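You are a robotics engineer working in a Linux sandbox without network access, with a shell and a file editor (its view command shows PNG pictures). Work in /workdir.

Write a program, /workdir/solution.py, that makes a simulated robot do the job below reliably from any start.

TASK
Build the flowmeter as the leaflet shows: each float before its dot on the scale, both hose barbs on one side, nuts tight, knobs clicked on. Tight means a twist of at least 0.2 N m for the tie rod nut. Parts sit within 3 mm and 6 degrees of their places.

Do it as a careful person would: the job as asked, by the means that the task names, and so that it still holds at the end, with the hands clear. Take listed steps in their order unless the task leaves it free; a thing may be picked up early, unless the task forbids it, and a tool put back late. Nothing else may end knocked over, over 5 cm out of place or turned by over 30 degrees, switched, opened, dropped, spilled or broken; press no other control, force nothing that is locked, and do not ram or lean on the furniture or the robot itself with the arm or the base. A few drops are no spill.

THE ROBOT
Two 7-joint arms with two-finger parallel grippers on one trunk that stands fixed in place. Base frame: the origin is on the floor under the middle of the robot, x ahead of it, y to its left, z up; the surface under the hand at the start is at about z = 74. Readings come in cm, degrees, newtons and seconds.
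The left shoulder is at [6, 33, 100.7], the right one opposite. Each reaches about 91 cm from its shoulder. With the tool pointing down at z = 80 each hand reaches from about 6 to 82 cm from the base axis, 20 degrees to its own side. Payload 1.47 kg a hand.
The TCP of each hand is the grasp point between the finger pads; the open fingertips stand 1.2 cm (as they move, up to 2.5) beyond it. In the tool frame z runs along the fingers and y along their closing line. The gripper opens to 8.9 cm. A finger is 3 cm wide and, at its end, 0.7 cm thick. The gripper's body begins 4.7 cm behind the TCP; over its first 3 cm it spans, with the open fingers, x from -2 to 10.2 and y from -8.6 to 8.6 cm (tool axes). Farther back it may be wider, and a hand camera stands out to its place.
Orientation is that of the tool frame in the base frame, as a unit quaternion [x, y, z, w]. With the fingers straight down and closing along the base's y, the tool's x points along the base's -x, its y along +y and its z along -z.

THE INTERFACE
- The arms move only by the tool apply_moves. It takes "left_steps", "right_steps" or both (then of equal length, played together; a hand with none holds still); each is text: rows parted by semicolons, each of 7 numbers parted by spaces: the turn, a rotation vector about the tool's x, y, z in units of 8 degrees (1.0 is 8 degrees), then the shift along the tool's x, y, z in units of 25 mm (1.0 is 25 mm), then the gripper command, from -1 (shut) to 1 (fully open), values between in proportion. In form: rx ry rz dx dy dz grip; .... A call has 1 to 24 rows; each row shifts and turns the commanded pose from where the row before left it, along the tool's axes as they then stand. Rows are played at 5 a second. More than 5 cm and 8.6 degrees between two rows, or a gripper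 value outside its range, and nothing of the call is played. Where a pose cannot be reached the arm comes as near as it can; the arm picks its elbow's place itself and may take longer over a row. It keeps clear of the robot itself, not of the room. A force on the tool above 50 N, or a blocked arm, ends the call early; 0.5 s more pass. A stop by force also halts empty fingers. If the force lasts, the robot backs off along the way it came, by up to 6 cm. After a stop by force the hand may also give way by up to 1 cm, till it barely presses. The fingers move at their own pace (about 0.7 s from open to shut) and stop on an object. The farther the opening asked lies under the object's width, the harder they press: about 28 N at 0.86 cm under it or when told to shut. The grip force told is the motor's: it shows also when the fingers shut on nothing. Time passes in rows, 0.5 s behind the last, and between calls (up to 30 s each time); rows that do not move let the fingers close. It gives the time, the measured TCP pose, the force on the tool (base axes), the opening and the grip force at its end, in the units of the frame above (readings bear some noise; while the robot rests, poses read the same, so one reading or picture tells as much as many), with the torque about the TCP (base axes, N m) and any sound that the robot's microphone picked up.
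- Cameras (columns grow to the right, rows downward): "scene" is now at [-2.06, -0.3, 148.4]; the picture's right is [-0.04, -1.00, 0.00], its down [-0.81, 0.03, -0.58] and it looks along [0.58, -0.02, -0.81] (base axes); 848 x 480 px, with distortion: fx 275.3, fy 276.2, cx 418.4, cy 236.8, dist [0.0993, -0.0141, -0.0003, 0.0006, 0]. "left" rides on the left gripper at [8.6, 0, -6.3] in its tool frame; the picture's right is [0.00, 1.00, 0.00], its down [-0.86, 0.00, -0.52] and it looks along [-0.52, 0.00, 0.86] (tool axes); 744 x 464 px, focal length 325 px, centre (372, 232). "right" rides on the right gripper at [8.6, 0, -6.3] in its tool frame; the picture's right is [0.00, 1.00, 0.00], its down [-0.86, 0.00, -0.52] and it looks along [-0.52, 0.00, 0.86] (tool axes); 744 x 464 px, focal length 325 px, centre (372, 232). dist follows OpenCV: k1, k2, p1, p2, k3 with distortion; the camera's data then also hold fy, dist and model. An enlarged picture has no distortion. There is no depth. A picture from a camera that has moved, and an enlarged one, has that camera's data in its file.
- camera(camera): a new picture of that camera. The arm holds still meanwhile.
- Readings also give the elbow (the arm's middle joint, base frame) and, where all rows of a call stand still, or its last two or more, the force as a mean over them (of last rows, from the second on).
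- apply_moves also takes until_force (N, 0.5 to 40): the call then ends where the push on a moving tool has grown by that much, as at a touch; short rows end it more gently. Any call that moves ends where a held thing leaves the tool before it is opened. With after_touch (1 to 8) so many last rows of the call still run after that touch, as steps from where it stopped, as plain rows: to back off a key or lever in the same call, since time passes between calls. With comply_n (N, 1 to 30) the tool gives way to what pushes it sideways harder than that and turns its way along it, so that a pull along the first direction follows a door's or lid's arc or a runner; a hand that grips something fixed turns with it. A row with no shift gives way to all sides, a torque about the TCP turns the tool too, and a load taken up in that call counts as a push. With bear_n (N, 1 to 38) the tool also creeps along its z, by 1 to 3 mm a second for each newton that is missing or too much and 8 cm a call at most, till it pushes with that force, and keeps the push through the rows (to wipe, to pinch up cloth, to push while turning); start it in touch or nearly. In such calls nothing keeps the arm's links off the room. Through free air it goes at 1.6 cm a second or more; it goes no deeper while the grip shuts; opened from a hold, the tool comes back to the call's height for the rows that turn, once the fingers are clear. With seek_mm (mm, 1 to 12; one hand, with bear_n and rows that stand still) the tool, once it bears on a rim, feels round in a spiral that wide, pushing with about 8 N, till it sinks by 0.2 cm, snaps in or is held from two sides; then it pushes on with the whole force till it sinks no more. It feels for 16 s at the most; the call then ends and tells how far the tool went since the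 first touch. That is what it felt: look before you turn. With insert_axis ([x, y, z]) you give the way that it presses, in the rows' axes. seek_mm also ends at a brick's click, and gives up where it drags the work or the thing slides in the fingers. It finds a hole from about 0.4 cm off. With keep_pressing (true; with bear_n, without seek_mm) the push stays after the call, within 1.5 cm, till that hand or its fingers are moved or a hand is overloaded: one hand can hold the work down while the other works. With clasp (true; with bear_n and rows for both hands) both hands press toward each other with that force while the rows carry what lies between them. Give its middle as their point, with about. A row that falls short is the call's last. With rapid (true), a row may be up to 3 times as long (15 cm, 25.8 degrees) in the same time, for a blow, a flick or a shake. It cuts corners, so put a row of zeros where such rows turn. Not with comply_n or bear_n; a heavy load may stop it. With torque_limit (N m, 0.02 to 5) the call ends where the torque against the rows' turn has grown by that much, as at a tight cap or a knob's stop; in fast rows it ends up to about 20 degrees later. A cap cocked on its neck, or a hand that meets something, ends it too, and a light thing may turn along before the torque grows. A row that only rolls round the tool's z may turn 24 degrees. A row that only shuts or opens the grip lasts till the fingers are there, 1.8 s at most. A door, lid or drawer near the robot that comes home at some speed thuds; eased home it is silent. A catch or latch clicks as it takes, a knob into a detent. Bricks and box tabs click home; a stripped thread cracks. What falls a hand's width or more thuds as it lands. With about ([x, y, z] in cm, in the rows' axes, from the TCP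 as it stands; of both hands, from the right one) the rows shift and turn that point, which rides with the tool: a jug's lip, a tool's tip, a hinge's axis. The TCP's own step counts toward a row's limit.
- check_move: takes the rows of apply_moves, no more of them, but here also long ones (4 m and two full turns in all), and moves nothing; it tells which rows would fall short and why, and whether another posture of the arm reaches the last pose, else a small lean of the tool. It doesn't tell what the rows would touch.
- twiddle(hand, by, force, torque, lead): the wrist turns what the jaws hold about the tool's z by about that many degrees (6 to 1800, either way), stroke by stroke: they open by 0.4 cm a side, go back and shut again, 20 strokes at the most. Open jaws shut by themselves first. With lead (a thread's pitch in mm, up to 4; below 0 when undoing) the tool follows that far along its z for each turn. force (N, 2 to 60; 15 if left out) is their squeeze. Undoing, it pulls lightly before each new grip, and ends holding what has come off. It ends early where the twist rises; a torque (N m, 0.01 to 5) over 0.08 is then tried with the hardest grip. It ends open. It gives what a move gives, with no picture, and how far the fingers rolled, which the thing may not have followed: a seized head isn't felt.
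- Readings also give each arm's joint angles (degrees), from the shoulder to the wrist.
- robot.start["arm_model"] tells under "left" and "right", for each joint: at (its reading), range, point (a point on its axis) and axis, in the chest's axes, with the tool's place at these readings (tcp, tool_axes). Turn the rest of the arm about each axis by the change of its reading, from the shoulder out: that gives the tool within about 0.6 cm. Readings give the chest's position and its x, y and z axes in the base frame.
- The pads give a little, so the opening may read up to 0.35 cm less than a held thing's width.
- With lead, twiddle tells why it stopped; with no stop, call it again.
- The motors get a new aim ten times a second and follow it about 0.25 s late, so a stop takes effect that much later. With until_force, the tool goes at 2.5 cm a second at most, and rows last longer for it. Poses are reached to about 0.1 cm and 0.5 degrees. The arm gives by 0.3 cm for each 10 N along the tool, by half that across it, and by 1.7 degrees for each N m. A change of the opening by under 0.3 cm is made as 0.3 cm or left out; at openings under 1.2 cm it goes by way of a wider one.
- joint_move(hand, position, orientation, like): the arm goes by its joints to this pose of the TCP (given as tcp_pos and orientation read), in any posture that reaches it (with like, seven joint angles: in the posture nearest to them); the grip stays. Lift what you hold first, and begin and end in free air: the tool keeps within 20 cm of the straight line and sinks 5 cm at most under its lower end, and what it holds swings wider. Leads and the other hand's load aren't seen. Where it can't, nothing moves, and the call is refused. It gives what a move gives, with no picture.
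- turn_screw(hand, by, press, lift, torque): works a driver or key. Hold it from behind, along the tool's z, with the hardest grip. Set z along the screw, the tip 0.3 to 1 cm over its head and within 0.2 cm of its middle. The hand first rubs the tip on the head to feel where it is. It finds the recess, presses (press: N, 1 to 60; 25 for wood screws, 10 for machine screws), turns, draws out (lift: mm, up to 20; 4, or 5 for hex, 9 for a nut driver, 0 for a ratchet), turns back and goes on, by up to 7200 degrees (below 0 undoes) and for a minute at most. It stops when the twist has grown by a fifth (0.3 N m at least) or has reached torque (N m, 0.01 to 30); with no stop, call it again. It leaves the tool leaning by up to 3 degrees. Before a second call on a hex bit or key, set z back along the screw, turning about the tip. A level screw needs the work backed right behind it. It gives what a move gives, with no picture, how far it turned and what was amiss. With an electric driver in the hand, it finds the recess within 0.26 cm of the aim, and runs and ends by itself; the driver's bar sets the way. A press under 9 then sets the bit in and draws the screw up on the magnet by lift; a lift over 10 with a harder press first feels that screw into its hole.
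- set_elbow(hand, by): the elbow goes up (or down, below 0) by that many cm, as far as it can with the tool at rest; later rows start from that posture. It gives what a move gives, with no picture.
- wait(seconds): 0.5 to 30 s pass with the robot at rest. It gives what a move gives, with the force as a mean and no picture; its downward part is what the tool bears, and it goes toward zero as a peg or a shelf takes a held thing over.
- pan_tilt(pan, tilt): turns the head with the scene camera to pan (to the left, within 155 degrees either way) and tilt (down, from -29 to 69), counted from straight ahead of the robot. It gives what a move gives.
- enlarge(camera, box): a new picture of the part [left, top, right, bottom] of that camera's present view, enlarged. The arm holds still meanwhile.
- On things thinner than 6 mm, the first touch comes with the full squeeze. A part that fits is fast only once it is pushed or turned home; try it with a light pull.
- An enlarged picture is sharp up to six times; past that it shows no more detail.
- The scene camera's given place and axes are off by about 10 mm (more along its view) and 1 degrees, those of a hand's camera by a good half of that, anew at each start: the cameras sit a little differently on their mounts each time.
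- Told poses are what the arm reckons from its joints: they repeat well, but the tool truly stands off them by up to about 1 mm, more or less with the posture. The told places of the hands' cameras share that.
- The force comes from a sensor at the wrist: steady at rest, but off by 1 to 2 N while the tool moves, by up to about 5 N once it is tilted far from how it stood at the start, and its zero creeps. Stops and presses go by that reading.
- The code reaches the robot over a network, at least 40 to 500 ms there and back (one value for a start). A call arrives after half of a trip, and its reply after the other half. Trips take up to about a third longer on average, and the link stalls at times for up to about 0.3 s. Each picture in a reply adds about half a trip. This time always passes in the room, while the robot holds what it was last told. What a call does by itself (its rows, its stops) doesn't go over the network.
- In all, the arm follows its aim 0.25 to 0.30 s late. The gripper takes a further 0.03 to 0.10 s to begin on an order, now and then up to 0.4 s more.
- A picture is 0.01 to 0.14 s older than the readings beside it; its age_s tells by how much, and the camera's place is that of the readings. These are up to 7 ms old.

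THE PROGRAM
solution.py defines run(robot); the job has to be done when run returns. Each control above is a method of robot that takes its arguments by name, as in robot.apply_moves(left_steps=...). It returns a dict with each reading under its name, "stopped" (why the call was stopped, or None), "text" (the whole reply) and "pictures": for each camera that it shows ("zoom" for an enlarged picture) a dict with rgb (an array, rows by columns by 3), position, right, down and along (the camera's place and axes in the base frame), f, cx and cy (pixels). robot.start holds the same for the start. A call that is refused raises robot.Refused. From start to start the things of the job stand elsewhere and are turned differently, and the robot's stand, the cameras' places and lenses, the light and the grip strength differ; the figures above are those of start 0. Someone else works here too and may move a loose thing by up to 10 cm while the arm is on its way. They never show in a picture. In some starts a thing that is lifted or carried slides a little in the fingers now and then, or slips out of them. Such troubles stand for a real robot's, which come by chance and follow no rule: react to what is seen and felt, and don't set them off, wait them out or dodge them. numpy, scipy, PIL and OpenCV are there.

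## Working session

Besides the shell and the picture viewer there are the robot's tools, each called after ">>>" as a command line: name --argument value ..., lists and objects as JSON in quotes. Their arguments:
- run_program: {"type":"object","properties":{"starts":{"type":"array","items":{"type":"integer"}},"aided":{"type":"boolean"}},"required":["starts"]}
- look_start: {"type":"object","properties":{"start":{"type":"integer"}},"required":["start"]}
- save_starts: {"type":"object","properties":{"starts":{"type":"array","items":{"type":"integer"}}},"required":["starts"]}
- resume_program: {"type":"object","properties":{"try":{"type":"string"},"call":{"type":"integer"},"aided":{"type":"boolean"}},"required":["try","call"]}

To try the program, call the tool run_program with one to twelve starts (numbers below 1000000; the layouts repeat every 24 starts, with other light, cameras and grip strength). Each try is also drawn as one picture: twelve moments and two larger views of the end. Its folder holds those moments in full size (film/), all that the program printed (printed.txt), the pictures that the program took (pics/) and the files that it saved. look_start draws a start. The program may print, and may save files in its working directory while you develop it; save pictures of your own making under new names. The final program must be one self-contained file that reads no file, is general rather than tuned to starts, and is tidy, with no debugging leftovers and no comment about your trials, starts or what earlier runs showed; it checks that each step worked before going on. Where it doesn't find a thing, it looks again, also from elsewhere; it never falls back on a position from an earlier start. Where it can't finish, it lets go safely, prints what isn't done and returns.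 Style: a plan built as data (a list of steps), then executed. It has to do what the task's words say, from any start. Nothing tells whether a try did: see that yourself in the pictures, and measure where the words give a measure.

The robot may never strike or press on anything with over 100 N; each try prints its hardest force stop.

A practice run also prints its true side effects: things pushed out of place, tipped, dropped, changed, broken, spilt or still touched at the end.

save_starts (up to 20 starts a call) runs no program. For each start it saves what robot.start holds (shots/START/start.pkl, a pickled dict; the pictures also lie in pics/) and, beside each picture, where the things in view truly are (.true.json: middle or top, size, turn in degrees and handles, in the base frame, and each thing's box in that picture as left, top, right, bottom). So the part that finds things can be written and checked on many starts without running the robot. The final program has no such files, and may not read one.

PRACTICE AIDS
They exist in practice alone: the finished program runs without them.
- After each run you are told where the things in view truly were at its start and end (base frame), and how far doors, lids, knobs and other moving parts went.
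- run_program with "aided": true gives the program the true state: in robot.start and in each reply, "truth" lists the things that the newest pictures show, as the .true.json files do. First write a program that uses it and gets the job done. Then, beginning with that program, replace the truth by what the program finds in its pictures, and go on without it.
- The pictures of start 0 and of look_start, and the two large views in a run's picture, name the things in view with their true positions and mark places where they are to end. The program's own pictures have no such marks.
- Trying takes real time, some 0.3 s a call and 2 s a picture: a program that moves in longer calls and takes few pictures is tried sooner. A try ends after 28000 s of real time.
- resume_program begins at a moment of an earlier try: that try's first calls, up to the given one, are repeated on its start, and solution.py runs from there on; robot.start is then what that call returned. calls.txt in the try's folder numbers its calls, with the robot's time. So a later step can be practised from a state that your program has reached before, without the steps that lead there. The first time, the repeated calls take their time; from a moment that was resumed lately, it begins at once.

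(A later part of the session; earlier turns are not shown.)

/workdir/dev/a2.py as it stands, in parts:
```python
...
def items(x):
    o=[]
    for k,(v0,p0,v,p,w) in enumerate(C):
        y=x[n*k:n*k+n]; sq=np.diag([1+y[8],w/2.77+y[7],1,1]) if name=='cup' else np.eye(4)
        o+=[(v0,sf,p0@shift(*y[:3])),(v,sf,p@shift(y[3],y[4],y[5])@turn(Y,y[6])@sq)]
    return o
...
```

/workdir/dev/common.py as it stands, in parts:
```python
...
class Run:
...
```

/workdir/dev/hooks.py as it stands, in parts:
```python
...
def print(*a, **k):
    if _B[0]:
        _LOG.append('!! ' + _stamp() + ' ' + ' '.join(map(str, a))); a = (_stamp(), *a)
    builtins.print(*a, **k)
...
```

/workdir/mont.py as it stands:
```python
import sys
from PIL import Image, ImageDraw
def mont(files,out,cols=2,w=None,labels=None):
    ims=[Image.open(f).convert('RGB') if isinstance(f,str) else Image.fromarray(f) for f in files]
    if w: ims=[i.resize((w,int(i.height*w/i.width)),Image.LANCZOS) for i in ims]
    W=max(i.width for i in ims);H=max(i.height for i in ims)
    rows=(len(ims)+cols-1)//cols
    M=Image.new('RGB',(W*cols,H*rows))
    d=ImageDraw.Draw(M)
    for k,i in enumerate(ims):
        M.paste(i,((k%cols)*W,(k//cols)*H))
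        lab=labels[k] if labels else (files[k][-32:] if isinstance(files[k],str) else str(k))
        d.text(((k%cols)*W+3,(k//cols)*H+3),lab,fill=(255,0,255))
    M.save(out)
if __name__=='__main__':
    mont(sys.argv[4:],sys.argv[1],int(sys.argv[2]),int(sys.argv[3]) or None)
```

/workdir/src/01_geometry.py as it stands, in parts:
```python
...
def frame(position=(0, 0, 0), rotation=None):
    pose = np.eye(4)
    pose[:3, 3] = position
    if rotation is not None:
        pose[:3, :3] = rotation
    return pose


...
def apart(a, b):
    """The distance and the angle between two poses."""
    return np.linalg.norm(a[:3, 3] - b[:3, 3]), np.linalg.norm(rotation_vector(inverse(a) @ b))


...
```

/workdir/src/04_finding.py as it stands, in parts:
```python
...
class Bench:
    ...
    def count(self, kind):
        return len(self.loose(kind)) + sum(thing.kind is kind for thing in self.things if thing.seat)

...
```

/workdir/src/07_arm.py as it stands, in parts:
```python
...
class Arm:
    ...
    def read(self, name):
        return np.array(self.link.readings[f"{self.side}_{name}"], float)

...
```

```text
[547 1150s] DROP scale plate share 0.82 at [54.92 -8.72 11.68] in base [ 0.13  2.63 11.63]
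[549 1156s] scale plate: the held thing left the tool
[586 1269s] RESULT scale plate True
[592 1283s] DROP valve block share 0.37 at [44.9   3.    5.25] in base [  5.59 -12.01   5.15]
[594 1287s] valve block: the held thing left the tool
[621 1400s]     return arm, self.deliver(arm, goal)
                ~~~~~~~~~~~~^^^^^^^^^^^
  File "solution.py", line 2667, in deliver
    if self.insert(arm, goal, frame(along * np.cross(place[:3, 1], Z) + across * place[:3, 1]) @ target):
       ~~~~~~~~~~~^^^^^^^^^^^^^^^^^^^^^^^^^^^^^^^^^^^^^^^^^^^^^^^^^^^^^^^^^^^^^^^^^^^^^^^^^^^^^^^^^^^^^^
  File "solution.py", line 2655, in insert
    arm.play([frame(0.07 * unit(push)) @ arm.aim])
    ~~~~~~~~^^^^^^^^^^^^^^^^^^^^^^^^^^^^^^^^^^^^^^
  File "solution.py", line 2078, in play
    stopped = self.link.call("apply_moves", **{f"{self.side}_steps": ";".join(rows)}, **options)["stopped"]
              ~~~~~~~~~~~~~~^^^^^^^^^^^^^^^^^^^^^^^^^^^^^^^^^^^^^^^^^^^^^^^^^^^^^^^^^^^^^^^^^^^^
  File "solution.py", line 3098, in _cap
    if len(_REC) > 620: raise RuntimeError('call cap')
                        ^^^^^^^^^^^^^^^^^^^^^^^^^^^^^^
RuntimeError: call cap

[621 1400s] END cpu 388

start 87: the program ran to its end; ended at 1955 s after 604 calls; force stops 0; side effects: fm scale on the floor; picture: runs/032_start87/film.png
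truly, at the start (base frame, cm): flowmeter base middle [35.4, -3.1, 82.2], turned 166.0 degrees; seal cup middle [29.8, -33.6, 75.1], turned -131.0 degrees; flow tube middle [45.0, 24.0, 80.7], turned -90.0 degrees; blue float middle [26.1, 28.7, 75.1], turned 9.0 degrees; float stop middle [59.7, 18.6, 74.9], turned -34.0 degrees; seal cup middle [24.2, -45.6, 75.1], turned -123.0 degrees; flow tube middle [45.0, 17.5, 80.7], turned -90.0 degrees; red float middle [54.7, 9.0, 75.1], turned -136.0 degrees; float stop middle [53.5, 33.0, 74.9], turned -86.0 degrees; seal cup middle [47.5, -14.9, 75.1], turned -89.0 degrees; flow tube middle [45.0, 11.0, 80.7], turned -90.0 degrees; gold float middle [59.2, 24.0, 75.1], turned 4.0 degrees; float stop middle [24.2, 10.0, 74.9], turned -22.0 degrees; scale plate middle [53.7, -40.0, 79.9], turned -120.0 degrees; tube guard middle [48.9, -37.1, 79.9], turned -120.0 degrees; valve block middle [56.3, -11.5, 75.9], turned -106.0 degrees
truly, at the end (base frame, cm): flowmeter base middle [35.4, -3.1, 82.2], turned 166.0 degrees; seal cup middle [35.9, -3.2, 77.3], turned -98.0 degrees; flow tube middle [32.2, -2.3, 81.8], turned 110.0 degrees; blue float middle [39.6, -4.1, 80.3], turned -17.0 degrees; float stop middle [35.9, -3.3, 87.3], turned -113.0 degrees; seal cup middle [32.2, -2.3, 77.3], turned -92.0 degrees; flow tube middle [35.9, -3.2, 81.8], turned -120.0 degrees; red float middle [35.9, -3.3, 80.3], turned -136.0 degrees; float stop middle [39.6, -4.2, 87.3], turned 63.0 degrees; seal cup middle [39.6, -4.1, 77.3], turned 28.0 degrees; flow tube middle [39.6, -4.2, 81.8], turned 58.0 degrees; gold float middle [32.2, -2.3, 80.3], turned -9.0 degrees; float stop middle [32.2, -2.3, 87.3], turned -40.0 degrees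; scale plate middle [34.9, -84.6, 0.2], turned 61.0 degrees; tube guard middle [39.2, -22.1, 74.2], turned -177.0 degrees; valve block middle [35.0, -3.0, 89.2], turned 166.0 degrees
[162 346s] float 3: what seemed a gold float is a nut
[186 400s] float stop 1: the left hand did not arrive: stopped in row 10 (left hand): the held thing left the tool; the commanded pose is now the measured one
[197 424s] float stop 1: the left hand did not arrive: stopped in row 13 (left hand): the held thing left the tool; the commanded pose is now the measured one
[267 571s] DROP tube guard share 0.35 at [ 39.46 -16.9    2.9 ] in base [-6.73 12.56  2.88]
[269 576s] tube guard: the held thing left the tool
[287 648s] tube guard: there was no way to take the tube guard as it lay
[349 869s] tube guard: the right hand did not arrive: stopped in row 5 (right hand): the held thing left the tool; the commanded pose is now the measured one
[367 979s] tube guard: there was no way to take the tube guard as it lay
[405 1133s] tube guard: there was no way to take the tube guard as it lay
[440 1274s] tube guard: there was no way to take the tube guard as it lay
[440 1274s] RESULT tube guard False
[452 1301s] DROP scale plate share 0.35 at [ 51.83 -29.25   3.86] in base [-21.71  21.41   3.78]
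[454 1306s] scale plate: the held thing left the tool
[476 1402s] scale plate: there was no way to take the scale plate as it lay
[487 1464s] scale plate: the table's edge is not where it seemed
[524 1597s] scale plate: the scale plate has not come to the table's edge
[583 1902s] scale plate: no scale plate is to be found
[583 1902s] RESULT scale plate False
[604 1955s] RESULT valve block True
[604 1955s] The flowmeter is built.
[604 1955s] END cpu 779

start 89: the program ran to its end; ended at 1110 s after 391 calls; force stops 0; side effects: none; picture: runs/032_start89/film.png
truly, at the start (base frame, cm): flowmeter base middle [46.6, -7.8, 82.2], turned -90.0 degrees; seal cup middle [34.3, -30.9, 75.1], turned 90.0 degrees; flow tube middle [46.8, 25.4, 80.7], turned -92.0 degrees; blue float middle [42.3, 5.6, 75.1], turned -96.0 degrees; float stop middle [56.8, 32.3, 74.9], turned -76.0 degrees; seal cup middle [61.2, -14.4, 75.1], turned -47.0 degrees; flow tube middle [46.6, 18.9, 80.7], turned -92.0 degrees; red float middle [37.4, 7.0, 75.1], turned -88.0 degrees; float stop middle [27.8, 33.5, 74.9], turned 138.0 degrees; seal cup middle [46.2, -24.3, 75.1], turned -43.0 degrees; flow tube middle [46.3, 12.4, 80.7], turned -92.0 degrees; gold float middle [34.7, 41.0, 75.1], turned 11.0 degrees; float stop middle [59.6, -3.0, 74.9], turned 68.0 degrees; scale plate middle [61.7, -26.0, 79.9], turned -100.0 degrees; tube guard middle [56.2, -25.0, 79.9], turned -100.0 degrees; valve block middle [34.7, -12.4, 75.9], turned 95.0 degrees
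truly, at the end (base frame, cm): flowmeter base middle [46.6, -7.8, 82.2], turned -90.0 degrees; seal cup middle [46.7, -11.1, 77.3], turned 92.0 degrees; flow tube middle [46.7, -11.1, 81.8], turned -134.0 degrees; blue float middle [46.7, -3.5, 80.3], turned 104.0 degrees; float stop middle [46.7, -3.6, 87.3], turned -136.0 degrees; seal cup middle [46.7, -3.5, 77.3], turned 151.0 degrees; flow tube middle [46.6, -7.3, 81.8], turned -149.0 degrees; red float middle [46.5, -7.3, 80.3], turned -53.0 degrees; float stop middle [46.8, -11.1, 87.3], turned 83.0 degrees; seal cup middle [46.6, -7.3, 77.3], turned -44.0 degrees; flow tube middle [46.7, -3.6, 81.8], turned -125.0 degrees; gold float middle [46.8, -11.2, 80.3], turned -76.0 degrees; float stop middle [46.6, -7.4, 87.3], turned 38.0 degrees; scale plate middle [61.7, -26.0, 79.9], turned -100.0 degrees; tube guard middle [62.6, 51.9, 74.2], turned -134.0 degrees; valve block middle [34.7, -12.4, 75.9], turned 95.0 degrees
[290 683s] DROP tube guard share 0.41 at [53.72 -8.06  5.85] in base [0.76 6.85 5.79]
[292 689s] tube guard: the held thing left the tool
[307 768s] tube guard: there was no way to take the tube guard as it lay
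[346 962s] tube guard: the tube guard has not come to the table's edge
[384 1098s] tube guard: the tube guard has not come to the table's edge
[391 1110s] ^^^^^^^^^^^^^^^^^^^^^^^^^^^^^^^
  File "solution.py", line 1080, in fit_tumbled
    known = joined(placed(others))
  File "solution.py", line 271, in joined
    return Shape([moved(solid, pose) for shape, pose in pairs for solid in shape.solids],
                 [moved(mark, pose) for shape, pose in pairs for mark in shape.marks])
  File "solution.py", line 219, in __init__
    self.corners = np.vstack([carry(s.pose, grid(*zip(s.low, s.high))) for s in self.solids])
                   ~~~~~~~~~^^^^^^^^^^^^^^^^^^^^^^^^^^^^^^^^^^^^^^^^^^^^^^^^^^^^^^^^^^^^^^^^^
    return _nx.concatenate(arrs, 0, dtype=dtype, casting=casting)
           ~~~~~~~~~~~~~~~^^^^^^^^^^^^^^^^^^^^^^^^^^^^^^^^^^^^^^^
ValueError: need at least one array to concatenate

[391 1110s] END cpu 319

start 91: the program ran to its end; ended at 1044 s after 375 calls; force stops 0; side effects: none; picture: runs/032_start91/film.png
truly, at the start (base frame, cm): flowmeter base middle [48.5, -4.5, 82.2], turned -88.0 degrees; seal cup middle [58.8, -6.9, 75.1], turned 104.0 degrees; flow tube middle [50.0, 29.0, 80.7], turned -90.0 degrees; blue float middle [42.3, 36.0, 75.1], turned 180.0 degrees; float stop middle [65.2, 30.9, 74.9], turned -131.0 degrees; seal cup middle [29.3, -21.8, 75.1], turned 169.0 degrees; flow tube middle [50.0, 22.5, 80.7], turned -90.0 degrees; red float middle [56.8, -1.3, 75.1], turned -37.0 degrees; float stop middle [63.4, 1.4, 74.9], turned -116.0 degrees; seal cup middle [39.5, -41.8, 75.1], turned 175.0 degrees; flow tube middle [50.0, 16.0, 80.7], turned -90.0 degrees; gold float middle [42.9, 39.3, 75.1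], turned -103.0 degrees; float stop middle [64.9, 16.7, 74.9], turned 31.0 degrees; scale plate middle [63.4, -30.5, 79.9], turned -80.0 degrees; tube guard middle [57.9, -31.4, 79.9], turned -80.0 degrees; valve block middle [38.2, -0.4, 75.9], turned 97.0 degrees
truly, at the end (base frame, cm): flowmeter base middle [48.5, -4.5, 82.2], turned -88.0 degrees; seal cup middle [48.4, -4.0, 77.3], turned 89.0 degrees; flow tube middle [48.4, -3.9, 81.8], turned -134.0 degrees; blue float middle [48.3, -0.3, 80.3], turned -148.0 degrees; float stop middle [48.4, -4.0, 87.3], turned -174.0 degrees; seal cup middle [48.6, -7.8, 77.3], turned 169.0 degrees; flow tube middle [48.6, -7.8, 81.8], turned -116.0 degrees; red float middle [48.3, -4.0, 80.3], turned 1.0 degrees; float stop middle [48.6, -7.8, 87.3], turned -128.0 degrees; seal cup middle [48.3, -0.2, 77.3], turned 127.0 degrees; flow tube middle [48.3, -0.2, 81.8], turned -148.0 degrees; gold float middle [48.5, -7.9, 80.3], turned -137.0 degrees; float stop middle [48.3, -0.2, 87.3], turned 3.0 degrees; scale plate middle [68.9, 52.1, 74.2], turned -148.0 degrees; tube guard middle [45.7, -3.8, 81.7], turned 8.0 degrees; valve block middle [38.2, -0.4, 75.9], turned 97.0 degrees
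[225 532s] DROP tube guard share 0.59 at [41.66 -8.8   4.33] in base [ 4.46 -6.99  4.28]
[227 539s] tube guard: the held thing left the tool
[258 632s] RESULT tube guard True
[264 649s] DROP scale plate share 0.64 at [55.52 -6.21  1.95] in base [2.38 7.   2.01]
[266 655s] scale plate: the held thing left the tool
[278 711s] scale plate: there was no way to take the scale plate as it lay
[368 1022s] scale plate: a pose is out of reach
[375 1043s] ^^^^^^^^^^^^^^^^^^^^^^^^^^^^^^^
  File "solution.py", line 1080, in fit_tumbled
    known = joined(placed(others))
  File "solution.py", line 271, in joined
    return Shape([moved(solid, pose) for shape, pose in pairs for solid in shape.solids],
                 [moved(mark, pose) for shape, pose in pairs for mark in shape.marks])
  File "solution.py", line 219, in __init__
    self.corners = np.vstack([carry(s.pose, grid(*zip(s.low, s.high))) for s in self.solids])
                   ~~~~~~~~~^^^^^^^^^^^^^^^^^^^^^^^^^^^^^^^^^^^^^^^^^^^^^^^^^^^^^^^^^^^^^^^^^
    return _nx.concatenate(arrs, 0, dtype=dtype, casting=casting)
           ~~~~~~~~~~~~~~~^^^^^^^^^^^^^^^^^^^^^^^^^^^^^^^^^^^^^^^
ValueError: need at least one array to concatenate

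[375 1043s] END cpu 230

start 93: the program ran to its end; ended at 2207 s after 606 calls; force stops 0; side effects: fm guard on the floor; picture: runs/032_start93/film.png
truly, at the start (base frame, cm): flowmeter base middle [80.3, -5.9, 82.2], turned -79.0 degrees; seal cup middle [57.6, -21.0, 75.1], turned -138.0 degrees; flow tube middle [74.1, 28.6, 80.7], turned -90.0 degrees; blue float middle [57.1, 35.1, 75.1], turned 32.0 degrees; float stop middle [54.6, 18.1, 74.9], turned 157.0 degrees; seal cup middle [59.1, -7.7, 75.1], turned 125.0 degrees; flow tube middle [74.1, 22.1, 80.7], turned -90.0 degrees; red float middle [76.3, 36.5, 75.1], turned -126.0 degrees; float stop middle [57.2, -13.1, 74.9], turned -146.0 degrees; seal cup middle [68.2, -44.7, 75.1], turned 35.0 degrees; flow tube middle [74.1, 15.6, 80.7], turned -90.0 degrees; gold float middle [80.7, 29.3, 75.1], turned 42.0 degrees; float stop middle [65.6, 34.7, 74.9], turned -22.0 degrees; scale plate middle [79.5, -29.7, 79.9], turned -98.0 degrees; tube guard middle [74.0, -28.9, 79.9], turned -98.0 degrees; valve block middle [60.8, 4.6, 75.9], turned 23.0 degrees
truly, at the end (base frame, cm): flowmeter base middle [62.5, -9.1, 82.2], turned -67.0 degrees; seal cup middle [62.3, -8.6, 77.3], turned -112.0 degrees; flow tube middle [60.8, -5.2, 81.8], turned -157.0 degrees; blue float middle [60.8, -5.3, 80.3], turned -15.0 degrees; float stop middle [62.3, -8.7, 87.3], turned 91.0 degrees; seal cup middle [63.8, -12.1, 77.3], turned 120.0 degrees; flow tube middle [62.4, -8.6, 81.8], turned -142.0 degrees; red float middle [62.3, -8.6, 80.3], turned -170.0 degrees; float stop middle [60.8, -5.2, 87.3], turned 116.0 degrees; seal cup middle [60.8, -5.2, 77.3], turned 107.0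 degrees; flow tube middle [63.8, -12.1, 81.8], turned -128.0 degrees; gold float middle [63.8, -12.1, 80.3], turned 13.0 degrees; float stop middle [63.8, -12.2, 87.3], turned -130.0 degrees; scale plate middle [79.5, -29.7, 79.9], turned -99.0 degrees; tube guard middle [36.9, -18.9, 0.2], turned -119.0 degrees; valve block middle [62.6, -9.6, 89.2], turned -67.0 degrees
[270 666s] float 2: the left hand did not arrive: it fell short
[270 666s] float 2: there is no free way for the hand
[270 666s] float 2: there is no free way for the hand
[270 666s] float 2: there is no free way for the hand
[270 666s] float 2: there is no free way for the hand
[270 666s] float 2: there is no free way for the hand
[270 666s] float 2: there is no free way for the hand
[270 666s] float 2: there is no free way for the hand
[270 666s] float 2: there is no free way for the hand
[270 666s] float 2: there is no free way for the hand
[270 666s] float 2: there is no free way for the hand
[270 666s] float 2: there is no free way for the hand
[270 666s] RESULT float 2 False
[375 931s] DROP tube guard share 0.89 at [59.71 -9.74  7.22] in base [ 0.   -2.7   7.17]
[377 938s] tube guard: the held thing left the tool
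[385 968s] tube guard: there is no way to get at the tube guard
[396 1032s] tube guard: there is no way to get at the tube guard
[409 1145s] tube guard: there was no way to take the tube guard as it lay
[431 1266s] tube guard: there was no way to take the tube guard as it lay
[498 1663s] tube guard: no tube guard is to be found
[498 1663s] RESULT tube guard False
[501 1676s] scale plate: there was no way to take the scale plate as it lay
[532 1860s] scale plate: there was no way to take the scale plate as it lay
[532 1860s] scale plate: there was no way to take the scale plate as it lay
[532 1860s] scale plate: there was no way to take the scale plate as it lay
[532 1860s] scale plate: there was no way to take the scale plate as it lay
[532 1860s] scale plate: there was no way to take the scale plate as it lay
[532 1860s] scale plate: there was no way to take the scale plate as it lay
[532 1860s] scale plate: there was no way to take the scale plate as it lay
[532 1860s] scale plate: there was no way to take the scale plate as it lay
[532 1860s] scale plate: there was no way to take the scale plate as it lay
[532 1860s] scale plate: there was no way to take the scale plate as it lay
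[532 1860s] scale plate: there was no way to take the scale plate as it lay
[532 1860s] RESULT scale plate False
[540 1908s] DROP valve block share 0.62 at [63.7   5.37  9.95] in base [-12.22   6.76   9.92]
[542 1915s] valve block: the held thing left the tool
[606 2207s] RESULT valve block True
[606 2207s] The flowmeter is built.
[606 2207s] END cpu 1004

start 95: the program ran to its end; ended at 818 s after 389 calls; force stops 0; side effects: fm tube3 is still touched; picture: runs/032_start95/film.png
truly, at the start (base frame, cm): flowmeter base middle [53.5, -17.0, 82.2], turned -1.0 degrees; seal cup middle [61.2, 1.8, 75.1], turned 176.0 degrees; flow tube middle [50.0, 29.0, 80.7], turned -90.0 degrees; blue float middle [65.6, 23.0, 75.1], turned -112.0 degrees; float stop middle [29.9, 23.7, 74.9], turned 40.0 degrees; seal cup middle [41.7, -51.4, 75.1], turned 84.0 degrees; flow tube middle [50.0, 22.5, 80.7], turned -90.0 degrees; red float middle [36.5, 34.9, 75.1], turned -30.0 degrees; float stop middle [43.8, 2.0, 74.9], turned 35.0 degrees; seal cup middle [35.5, -15.4, 75.1], turned 70.0 degrees; flow tube middle [50.0, 16.0, 80.7], turned -90.0 degrees; gold float middle [29.6, 28.4, 75.1], turned -156.0 degrees; float stop middle [60.8, 22.1, 74.9], turned 42.0 degrees; scale plate middle [53.2, -30.4, 79.9], turned -70.0 degrees; tube guard middle [47.9, -32.4, 79.9], turned -70.0 degrees; valve block middle [55.1, -5.2, 75.9], turned 179.0 degrees
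truly, at the end (base frame, cm): flowmeter base middle [53.5, -16.9, 82.2], turned -1.0 degrees; seal cup middle [53.0, -16.9, 77.3], turned 172.0 degrees; flow tube middle [50.0, 29.0, 80.7], turned -90.0 degrees; blue float middle [65.6, 23.0, 75.1], turned -112.0 degrees; float stop middle [29.9, 23.7, 74.9], turned 40.0 degrees; seal cup middle [49.2, -16.9, 77.3], turned 133.0 degrees; flow tube middle [50.0, 22.5, 80.7], turned -90.0 degrees; red float middle [36.5, 34.9, 75.1], turned -30.0 degrees; float stop middle [43.8, 2.0, 74.9], turned 35.0 degrees; seal cup middle [56.8, -17.0, 77.3], turned -91.0 degrees; flow tube middle [49.2, -17.0, 85.9], turned -151.0 degrees; gold float middle [29.6, 28.4, 75.1], turned -156.0 degrees; float stop middle [60.8, 22.1, 74.9], turned 42.0 degrees; scale plate middle [53.2, -30.4, 79.9], turned -70.0 degrees; tube guard middle [47.9, -32.4, 79.9], turned -70.0 degrees; valve block middle [55.1, -5.2, 75.9], turned 179.0 degrees
[21 59s] seal cup 1: the fingers did not close on the seal cup
[33 91s] seal cup 1: the right hand did not arrive: stopped in row 17 (right hand): the held thing left the tool; the commanded pose is now the measured one
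[44 113s] seal cup 1: there is no way to get at the seal cup
[78 230s] seal cup 1: the right hand did not arrive: it fell short
[135 323s] seal cup 1: the seal cup does not go in
[209 461s] seal cup 1: the seal cup does not go in
[263 553s] seal cup 1: the seal cup does not go in
[332 689s] seal cup 1: the seal cup does not go in
[332 689s] RESULT seal cup 1 False
[389 817s] le "solution.py", line 3092, in carry_out
    ok = _carry_out(b, step)
  File "solution.py", line 2951, in carry_out
    step.skill(builder, step.seat)
    ~~~~~~~~~~^^^^^^^^^^^^^^^^^^^^
  File "solution.py", line 2844, in install
    arm, _ = self.place(seat)
             ~~~~~~~~~~^^^^^^
  File "solution.py", line 2771, in place
    return arm, self.deliver(arm, goal)
                ~~~~~~~~~~~~^^^^^^^^^^^
  File "solution.py", line 2666, in deliver
    target = self.take_aim(arm, goal, target)
  File "solution.py", line 2592, in take_aim
    target[:2, 3] = self.find_mouth(base, goal.seat, views[1])[:2]
                    ~~~~~~~~~~~~~~~^^^^^^^^^^^^^^^^^^^^^^^^^^^
  File "solution.py", line 2567, in find_mouth
    taker = next(thing for thing in self.bench.riders(base)
                 if thing.kind is seat.into and thing.seat and thing.seat.place[0] == seat.place[0])
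StopIteration

[389 817s] END cpu 268
```

```bash
cd /workdir; F='tumbled\|stops so far\|locate\|trued'; grep -v "$F" runs/032_start93/log.txt | sed -n '/== float 1/,/== float stop 1/p' | cut -c1-260 | head -70; echo; grep -v "$F" runs/032_start95/log.txt | sed -n '/== seal cup 1/,/== seal cup 2/p' | cut -c1-230 | head -110
```

```text
== float 1  call 242  t 598 cpu 113
   [244 604s] examine blue float sup 0.86/102 [57.09 35.07 73.98] rot [0. 0. 0.] TRUTH [([57.1, 35.1, 75.1], 0)]
   [244 604s] plan left blue float cost 1.3 lean 7/8 pick [56.85 35.13 77.37] hdg -15/-52 hold [-0.2   0.    3.39] to [60.52 -4.93 89.87]
   [247 610s] grip blue float 1.16 27.8 [-0.1 -0.3 -0.2]
   [248 611s] route 99 [np.float64(5.4), np.float64(18.7), np.float64(18.7)]
   [252 620s] hold blue float sup 0.95/204 [ 0.05 -0.   -0.05] rot [-0.4 -0.3  0. ]
   [252 620s] hold blue float sup 0.95/204 [ 0.05 -0.   -0.06] rot [-0.4 -0.3 -0. ]
   [252 620s] refit base sup 0.91/1682 [-0.05  0.02 -0.03] rot [0.1 0.5 0. ]
   [252 620s] mouth flow tube sup 0.85/262 [-0.01 -0.    0.  ] rot [-0.  0. -0.]
   [254 629s]   felt [-0.01  0.01 -0.06] [-0.2 -0.1  0.3]
   [257 632s] float 0.5357142857142857
== float 2  call 257  t 632 cpu 120
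   [259 638s] examine red float sup 0.84/103 [76.3  36.48 73.98] rot [0. 0. 0.] TRUTH [([76.3, 36.5, 75.1], 0)]
   [259 638s] plan left red float cost 2.9 lean 7/7 pick [76.06 36.48 77.37] hdg -0/-37 hold [-0.2   0.    3.39] to [62.01 -8.55 89.84]
   [263 646s] grip red float 1.21 27.8 [-0.2  0.1 -0.2]
   [264 648s] route 99 [np.float64(5.4), np.float64(18.7), np.float64(18.7)]
   [268 657s] hold red float sup 0.86/267 [ 0.11  0.   -0.09] rot [-0.  -0.5  0. ]
   [268 657s] hold red float sup 0.89/255 [ 0.37  0.   -0.58] rot [0.1 7.1 0. ]
   [268 657s] refit base sup 0.89/2235 [ 0.04 -0.01 -0.01] rot [-0.2 -0.3  0. ]
   [268 657s] mouth flow tube sup 0.90/260 [-0.01 -0.04  0.  ] rot [ 0. -0. -0.]
!! [270 666s] float 2: the left hand did not arrive: it fell short
!! [270 666s] float 2: there is no free way for the hand
!! [270 666s] float 2: there is no free way for the hand
!! [270 666s] float 2: there is no free way for the hand
!! [270 666s] float 2: there is no free way for the hand
!! [270 666s] float 2: there is no free way for the hand
!! [270 666s] float 2: there is no free way for the hand
!! [270 666s] float 2: there is no free way for the hand
!! [270 666s] float 2: there is no free way for the hand
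!! [270 666s] float 2: there is no free way for the hand
!! [270 666s] float 2: there is no free way for the hand
!! [270 666s] float 2: there is no free way for the hand
!! [270 666s] RESULT float 2 False
== float 3  call 275  t 689 cpu 135
   [278 696s] refit base sup 0.90/1226 [0.03 0.22 0.1 ] rot [ 0.3 -0.1 -0.1]
   [279 696s] float 0.0
   [281 702s] refit base sup 0.90/1543 [-0.  -0.1 -0.1] rot [-0.1  0.1  0. ]
   [282 702s] float 0.0
   [284 708s] refit base sup 0.90/1506 [ 0.   -0.01  0.11] rot [-0.1  0.1 -0. ]
   [285 708s] float 0.0
   [294 731s] examine gold float sup 0.84/102 [80.71 29.22 74.  ] rot [0. 0. 0.] TRUTH [([80.7, 29.3, 75.1], 0)]
   [294 731s] plan left gold float cost 3.7 lean 30/30 pick [80.49 29.22 77.78] hdg -0/-52 hold [-1.7   0.    3.38] to [ 63.67 -12.01  90.31]
   [297 737s] grip gold float 1.16 27.5 [-0.3 -0.2  0.3]
   [298 739s] route 99 [np.float64(5.7), np.float64(19.2), np.float64(19.1)]
   [302 747s] hold gold float sup 0.91/185 [ 0.14 -0.   -0.11] rot [-0.5  0.1 -0. ]
   [302 747s] hold gold float sup 0.91/186 [ 0.14 -0.   -0.13] rot [-0.4  0.2 -0. ]
   [302 747s] refit base sup 0.89/1206 [ 0.06 -0.03 -0.09] rot [-0.1 -0.3  0.2]
   [302 747s] mouth flow tube sup 0.81/154 [-0.07 -0.02  0.  ] rot [-0. -0. -0.]
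   [304 757s]   felt [-0.04 -0.04  0.1 ] [0.4 0.2 0. ]
   [307 760s] float 0.09523809523809523
   [310 767s] refit base sup 0.71/1395 [0.25 0.04 0.19] rot [ 0.2 -0.   0.6]
   [311 767s] float 0.6428571428571429
== float stop 1  call 311  t 767 cpu 151

== seal cup 1  call 15  t 40 cpu 16
   [17 52s] examine seal cup sup 0.97/273 [ 41.72 -51.34  74.02] rot [0. 0. 0.] TRUTH [([61.2, 1.8, 75.1], 0), ([41.7, -51.4, 75.1], 0), ([35.5, -15.4, 75.1], 0)]
   [17 52s] plan right seal cup cost 5.1 lean 23/23 pick [ 41.44 -51.18  78.2 ] hdg -30/15 hold [1.89 0.   3.74] to [ 48.73 -16.99  80.73]
   [20 58s] grip seal cup 0.0 22.5 [ 0.2 -0.5 -0.6]
!! [21 59s] seal cup 1: the fingers did not close on the seal cup
   [26 72s] examine seal cup sup 0.97/271 [ 40.37 -60.6   73.99] rot [0. 0. 0.] TRUTH [([61.2, 1.8, 75.1], 0), ([40.4, -60.6, 75.1], 0), ([35.5, -15.4, 75.1], 0)]
   [26 72s] plan right seal cup cost 5.1 lean 23/23 pick [ 40.15 -60.38  78.17] hdg -45/14 hold [1.89 0.   3.74] to [ 48.97 -16.92  80.73]
   [29 78s] grip seal cup 1.86 27.8 [ 0.  -0.9  2.3]
   [31 81s] route 99 [np.float64(6.2), np.float64(19.9), np.float64(10.1)]
   [33 91s]   robot: ['stopped in row 17 (right hand): the held thing left the tool; the commanded pose is now the measured one']
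!! [33 91s] seal cup 1: the right hand did not arrive: stopped in row 17 (right hand): the held thing left the tool; the commanded pose is now the measured one
   [37 98s] crossing 0.9213131245498122 [ 49.05 -16.82  78.18]
   [41 106s] crossing 0.9292978075480124 [ 49.08 -16.86  78.08]
   [42 106s] fallen seal cup (np.float64(0.95), 39) (np.float64(0.95), 39) (np.float64(0.87), 141) (np.float64(0.87), 141)
   [42 106s] study seal cup sup 0.95/752 [ 48.98 -16.88  78.28] 39 TRUTH [([61.2, 1.8, 75.1], 0), ([48.9, -16.9, 78.2], 39), ([35.5, -15.4, 75.1], 0)]
!! [44 113s] seal cup 1: there is no way to get at the seal cup
   [51 154s] crossing 0.01637742366586773 [79.62 63.18 72.25]
   [69 209s] examine seal cup sup 0.95/275 [ 35.46 -15.35  74.02] rot [0. 0. 0.] TRUTH [([61.2, 1.8, 75.1], 0), ([48.9, -16.9, 78.2], 39), ([35.5, -15.4, 75.1], 0)]
   [69 209s] plan right seal cup cost 7.2 lean 23/23 pick [ 35.37 -15.65  78.2 ] hdg 75/14 hold [1.89 0.   3.74] to [ 49.   -16.94  80.73]
   [73 217s] grip seal cup 1.86 27.7 [-0.5  0.7  3.1]
   [74 218s] route 99 [np.float64(6.2), np.float64(19.7), np.float64(10.2)]
   [77 224s] hold seal cup sup 0.89/555 [-0.06 -0.04  0.06] rot [-0.7  0.9  0. ]
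   [77 224s] hold seal cup sup 0.89/556 [-0.06 -0.04  0.06] rot [-0.7  0.9 -0. ]
   [77 224s] refit base sup 0.94/1453 [-0.09  0.    0.07] rot [ 0.2 -0.3 -0.2]
!! [78 230s] seal cup 1: the right hand did not arrive: it fell short
   [79 231s] route 5 [np.float64(12.1), np.float64(12.1), np.float64(10.1)]
   [82 234s] hold seal cup sup 0.90/551 [-0.   -0.    0.01] rot [-0.1  0.3 -0. ]
   [82 234s] hold seal cup sup 0.90/551 [-0.   -0.    0.01] rot [-0.1  0.3 -0. ]
   [82 234s] refit base sup 0.96/1466 [0.07 0.02 0.09] rot [-0.2  0.1 -0.1]
   [86 244s]   felt [0.08 0.06 1.2 ] [-5.4 -1.2 -0.8]
   [87 245s] route 5 [np.float64(12.2), np.float64(12.2), np.float64(10.2)]
   [90 247s] hold seal cup sup 0.75/544 [ 0.4  -0.01  0.3 ] rot [-0.2 -4.5  0. ]
   [90 247s] hold seal cup sup 0.82/569 [ 0.52 -0.01  0.33] rot [ -0.1 -12.   -0. ]
   [90 247s] refit base sup 0.93/1470 [-0.04  0.01 -0.1 ] rot [-0.  -0.1  0.1]
   [93 256s]   felt [ 0.   -0.02  1.82] [-0.4 -0.2  1. ]
   [94 257s] route 5 [np.float64(12.2), np.float64(12.2), np.float64(9.8)]
   [97 260s] hold seal cup sup 0.79/623 [0.07 0.02 0.02] rot [ 0.2 -4.7  0. ]
   [97 260s] hold seal cup sup 0.90/643 [0.06 0.01 0.11] rot [ -0.1 -10.4   0. ]
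   [97 260s] refit base sup 0.95/1499 [-0.03 -0.04  0.01] rot [ 0.3 -0.  -0.1]
   [100 268s]   felt [-0.02 -0.02  2.06] [-0.1 -0.4  0.7]
   [101 269s] route 5 [np.float64(11.7), np.float64(11.7), np.float64(9.5)]
   [104 271s] hold seal cup sup 0.88/642 [-0.05 -0.    0.02] rot [0.  0.8 0. ]
   [104 271s] hold seal cup sup 0.88/655 [-0.02 -0.01 -0.03] rot [0.3 1.4 0. ]
   [104 271s] refit base sup 0.97/1523 [ 0.   -0.01  0.02] rot [ 0.  -0.1  0.1]
   [108 280s]   felt [ 0.04 -0.03  2.02] [-0.1 -0.4  1.2]
   [109 282s] route 5 [np.float64(11.5), np.float64(11.5), np.float64(9.5)]
   [112 284s] hold seal cup sup 0.88/640 [ 0.01  0.01 -0.  ] rot [ 0.1 -0.  -0. ]
   [112 284s] hold seal cup sup 0.88/640 [ 0.01  0.   -0.01] rot [ 0.1  0.1 -0. ]
   [112 284s] refit base sup 0.97/1523 [0.03 0.03 0.02] rot [-0.1  0.1  0. ]
   [117 294s]   felt [-0.13 -0.02  2.02] [ 0.6 -0.6  1.8]
   [118 295s] route 5 [np.float64(11.5), np.float64(11.5), np.float64(9.5)]
   [121 298s] hold seal cup sup 0.88/646 [-0.02 -0.   -0.  ] rot [ 0.1  0.7 -0. ]
   [121 298s] hold seal cup sup 0.88/647 [-0.02 -0.   -0.01] rot [ 0.1  0.7 -0. ]
   [121 298s] refit base sup 0.98/1517 [-0.05 -0.05 -0.03] rot [0.1 0.1 0. ]
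   [126 309s]   felt [ 0.04 -0.01  1.93] [-0.5 -0.4  1.5]
   [127 310s] route 5 [np.float64(11.5), np.float64(11.5), np.float64(9.5)]
   [130 313s] hold seal cup sup 0.88/648 [ 0.04 -0.   -0.  ] rot [-0.1 -1.   0. ]
   [130 313s] hold seal cup sup 0.89/651 [ 0.06 -0.01 -0.04] rot [ 0.2 -0.5  0. ]
   [130 313s] refit base sup 0.97/1511 [0.03 0.01 0.02] rot [-0.  -0.1  0. ]
   [134 322s]   felt [-0.03 -0.    2.01] [-0.6 -0.3  1.4]
!! [135 323s] seal cup 1: the seal cup does not go in
   [135 323s] route 99 [np.float64(20.5), np.float64(6.3), np.float64(6.3)]
   [139 331s] hold seal cup sup 0.95/673 [ 0.11 -0.01  0.1 ] rot [ 0.1 -2.9 -0. ]
   [139 331s] hold seal cup sup 0.94/672 [ 0.11 -0.01  0.1 ] rot [ 0.1 -2.9 -0. ]
   [141 336s]   felt [-0.02 -0.03  0.09] [ 0.5 -0.3  0.1]
   [145 345s] examine seal cup sup 0.96/274 [ 54.31 -46.48  74.1 ] rot [0. 0. 0.] TRUTH [([61.2, 1.8, 75.1], 0), ([49.2, -16.9, 77.3], 0), ([54.2, -46.5, 75.1], 0)]
   [145 345s] plan right seal cup cost 11.3 lean 23/22 pick [ 54.15 -46.2   78.33] hdg -60/14 hold [1.91 0.   3.79] to [ 48.88 -16.97  80.85]
   [149 352s] grip seal cup 1.82 27.6 [ 0.  -0.6  1. ]
   [150 354s] route 99 [np.float64(6.3), np.float64(19.8), np.float64(10.2)]
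   [154 363s] hold seal cup sup 0.95/553 [-0.09  0.01  0.01] rot [ 0.2  0.3 -0. ]
   [154 363s] hold seal cup sup 0.95/553 [-0.09  0.01  0.01] rot [ 0.2  0.3 -0. ]
   [154 363s] refit base sup 0.94/1601 [ 0.01 -0.01 -0.04] rot [-0.4  0.2 -0.2]
   [159 374s]   felt [0.05 0.1  1.88] [-0.1 -0.1  5.8]
   [160 375s] route 3 [np.float64(12.2), np.float64(12.2), np.float64(10.2)]
   [163 378s] hold seal cup sup 0.94/555 [-0.01  0.    0.03] rot [0.  0.4 0. ]
   [163 378s] hold seal cup sup 0.94/555 [-0.01  0.    0.03] rot [ 0.   0.4 -0. ]
   [163 378s] refit base sup 0.92/1515 [0.   0.02 0.04] rot [-0.1 -0.1 -0. ]
   [168 389s]   felt [-0.11 -0.01  1.58] [-0.3 -0.1  4.9]
   [169 390s] route 3 [np.float64(12.2), np.float64(12.2), np.float64(10.2)]
   [172 393s] hold seal cup sup 0.95/552 [-0.02 -0.01  0.02] rot [-0.2 -0.1  0. ]
   [172 393s] hold seal cup sup 0.95/552 [-0.02 -0.01  0.02] rot [-0.2 -0.1  0. ]
   [172 393s] refit base sup 0.92/1505 [-0.02 -0.02 -0.01] rot [0.1 0.  0. ]
   [177 403s]   felt [0.08 0.05 1.89] [-1.6  0.   8.3]
   [178 405s] route 3 [np.float64(12.1), np.float64(12.1), np.float64(10.1)]
   [181 407s] hold seal cup sup 0.96/553 [-0.01  0.01  0.02] rot [0.2 0.8 0. ]
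   [181 407s] hold seal cup sup 0.96/553 [-0.01  0.01  0.02] rot [0.2 0.8 0. ]
   [181 407s] refit base sup 0.92/1505 [-0.02  0.01  0.01] rot [0.1 0.1 0.1]
   [186 418s]   felt [ 0.02 -0.02  1.58] [ 0.5 -1.9  5.7]
   [187 420s] route 3 [np.float64(12.1), np.float64(12.1), np.float64(10.1)]
   [190 422s] hold seal cup sup 0.96/551 [-0.01 -0.01  0.01] rot [-0.   0.5  0. ]
   [190 422s] hold seal cup sup 0.96/551 [-0.01 -0.01  0.01] rot [-0.1  0.5  0. ]
   [190 422s] refit base sup 0.93/1592 [ 0.02 -0.02 -0.01] rot [-0.2 -0.2 -0.2]
   [193 432s]   felt [ 0.02 -0.12  1.67] [-0.8  0.1  5.9]
   [194 433s] route 3 [np.float64(12.1), np.float64(12.1), np.float64(10.1)]
   [197 435s] hold seal cup sup 0.95/550 [-0.04 -0.    0.06] rot [-0.1  0.3  0. ]
   [197 435s] hold seal cup sup 0.95/551 [-0.04 -0.    0.06] rot [-0.1  0.4  0. ]
   [197 435s] refit base sup 0.93/1600 [0.01 0.05 0.03] rot [0.1 0.2 0.1]
   [199 444s]   felt [0.03 0.02 1.58] [-1.  -0.3  4.6]
   [200 445s] route 3 [np.float64(12.1), np.float64(12.1), np.float64(10.1)]
   [203 447s] hold seal cup sup 0.95/547 [ 0.05 -0.   -0.01] rot [-0.  -0.6  0. ]
   [203 447s] hold seal cup sup 0.95/547 [ 0.05 -0.   -0.01] rot [-0.  -0.6  0. ]
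   [203 447s] refit base sup 0.93/1496 [ 0.02 -0.04  0.01] rot [-0.  -0.  -0.1]
   [208 459s]   felt [0.07 0.03 1.54] [-0.3 -0.6  4.9]
!! [209 461s] seal cup 1: the seal cup does not go in
   [209 461s] route 3 [np.float64(12.1), np.float64(12.1), np.float64(10.1)]
   [212 463s] hold seal cup sup 0.96/548 [-0.05 -0.    0.01] rot [-0.  1. -0.]
   [212 463s] hold seal cup sup 0.96/549 [-0.05 -0.    0.01] rot [-0.  1. -0.]
   [212 463s] refit base sup 0.92/1514 [-0.02  0.02 -0.02] rot [-0.1 -0.1 -0. ]
   [215 472s]   felt [-0.01  0.02  1.69] [0.9 0.5 1.1]
   [216 473s] route 3 [np.float64(12.2), np.float64(12.2), np.float64(10.1)]
```

```bash
cd /workdir && cat > dev/t25.py <<'EOF'
exec(open('/workdir/dev/fake.py').read())
R=Run('032_start93')
for i in range(264,278):
    c=R.calls[i-1]; r=c['reply']; aim=c['aims'][0]
    print(i,c['control'],{k:(v if not isinstance(v,str) else '%d rows'%(v.count(';')+1)) for k,v in c['kw'].items()},r.get('stopped'),r.get('left_tcp_pos'),aim[:3,3],r.get('left_force'),r.get('left_joint angles'),r.get('left_width'), 'err',np.round(apart(aim,frame(r['left_tcp_pos'],Rotation.from_quat(r['left_orientation']).as_matrix())),2))
print(R.calls[268]['reply']['text'][:900])
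print(R.calls[268]['kw'])
EOF
python dev/t25.py; cat dev/common.py | sed -n 30,64p
```

```text
264 apply_moves {'left_steps': '5 rows', 'until_force': 15} None [75.99, 36.5, 79.48] [76.048 36.481 79.43 ] [-0.2, 0.1, -0.3] [-8.1, 51.8, 7.8, 71.0, -7.3, 49.9, 0.6] 1.21 err [0.08 0.  ]
265 apply_moves {'left_steps': '24 rows'} None [56.11, 3.94, 86.39] [56.152  3.938 86.353] [-0.4, 0.1, -0.3] [10.6, 23.9, 21.6, 107.0, -12.5, 44.1, 6.4] 1.21 err [0.06 0.13]
266 apply_moves {'left_steps': '11 rows'} None [62.0, -8.5, 92.78] [62.051 -8.588 92.732] [-0.3, 0.2, -0.4] [24.5, 45.3, 21.1, 61.9, -16.7, 68.2, 7.5] 1.21 err [0.11 0.15]
            idx=cKDTree(s.edges(eye,step)[0]).query(pts)[1]
            M.append((eye,step,idx,n,(px*n).sum(1)+off,cl,pts))
        def res(x,g=None):
            return np.concatenate([(v.project(carry(p,pts if g is None else sf(g).edges(e,st)[0][idx]))*n).sum(1)-fo for (v,sf,p),(e,st,idx,n,fo,cl,pts) in zip(items(x),M)])
        r=res(x); J=np.column_stack([(res(x+1e-4*e)-r)/1e-4 for e in np.eye(nx)]+[(res(x,{**G,k:G[k]+1e-7})-r)/1e-7 for k in keys]); cl=np.concatenate([m[5] for m in M]); d=np.zeros(J.shape[1])
        P=np.r_[np.array(sp,float)**-2,np.ones(len(keys))/gs**2]
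        for _ in range(8):
            W=J.T*cl/(1+((r+J@d)/(.3*reach))**2)**2/4; d=-np.linalg.solve(W@J+np.diag(P),W@r+P*np.r_[x,np.zeros(len(keys))])
        x=x+d[:nx]; G={**G,**{k:G[k]+e for k,e in zip(keys,d[nx:])}}
    print({k:round(float(v),3) for k,v in G.items()},'med',np.median(abs(r)))
    return G,x
class Run:
    def __init__(s,pre):
        s.dir=sorted(glob.glob('/workdir/runs/'+pre+'*/rec.pkl'))[0][:-8]; s.r=pickle.load(open(s.dir+'/rec.pkl','rb')); s.calls=s.r['calls']; s.states=s.r['states']
        files=[f for f in sorted(glob.glob(s.dir+'/pics/*.png'),key=lambda f:int(os.path.basename(f).split('_')[0])) if not os.path.basename(f).startswith('000_')]
        s.files={}; pcs=[i for i,c in enumerate(s.calls,1) if c['control'] in('camera','enlarge')]
        if len(files)==len(pcs): s.files=dict(zip(pcs,files))
        else:
            sums={int(cv2.imread(f).astype(np.int64).sum()):f for f in files}
            s.files={i:sums.get(list(s.calls[i-1]['reply']['pictures'].values())[0]['sum']) for i in pcs}
    def last(s,i,key):
        for c in s.calls[:i][::-1]:
            if key in c['reply']: return c['reply'][key]
        return s.r['start'][key]
    def data(s,i):
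        c=s.calls[i-1]; p=dict(list(c['reply']['pictures'].values())[0]); p['rgb']=cv2.imread(s.files[i])[...,::-1]
        if int(p['rgb'].astype(np.int64).sum())!=p['sum']: print('picture differs',i,s.files[i])
        return p
    def tool(s,i,side): return frame(s.last(i,side+'_tcp_pos'),Rotation.from_quat(s.last(i,side+'_orientation')).as_matrix())
    def view(s,i):
        side=s.calls[i-1]['kw']['camera']; a=s.states['end']['arms'][side=='right']; tool=s.tool(i,side)
        v=View(Picture(s.data(i),a['table']),tool@a['mount'],[(fingers(round(s.last(i,side+'_width'),2)),tool)]); v.tool=tool; return v
    def bench(s,name='end'):
        class B: pass
        b=B(); b.bench=Bench(); b.arms=[]; _load(b,s.states[name]); return b.benchTraceback (most recent call last):
  File "/workdir/dev/t25.py", line 5, in <module>
    print(i,c['control'],{k:(v if not isinstance(v,str) else '%d rows'%(v.count(';')+1)) for k,v in c['kw'].items()},r.get('stopped'),r.get('left_tcp_pos'),aim[:3,3],r.get('left_force'),r.get('left_joint angles'),r.get('left_width'), 'err',np.round(apart(aim,frame(r['left_tcp_pos'],Rotation.from_quat(r['left_orientation']).as_matrix())),2))
                                                                                                                                                                                                                                                                         ~^^^^^^^^^^^^^^^^
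KeyError: 'left_tcp_pos'
```

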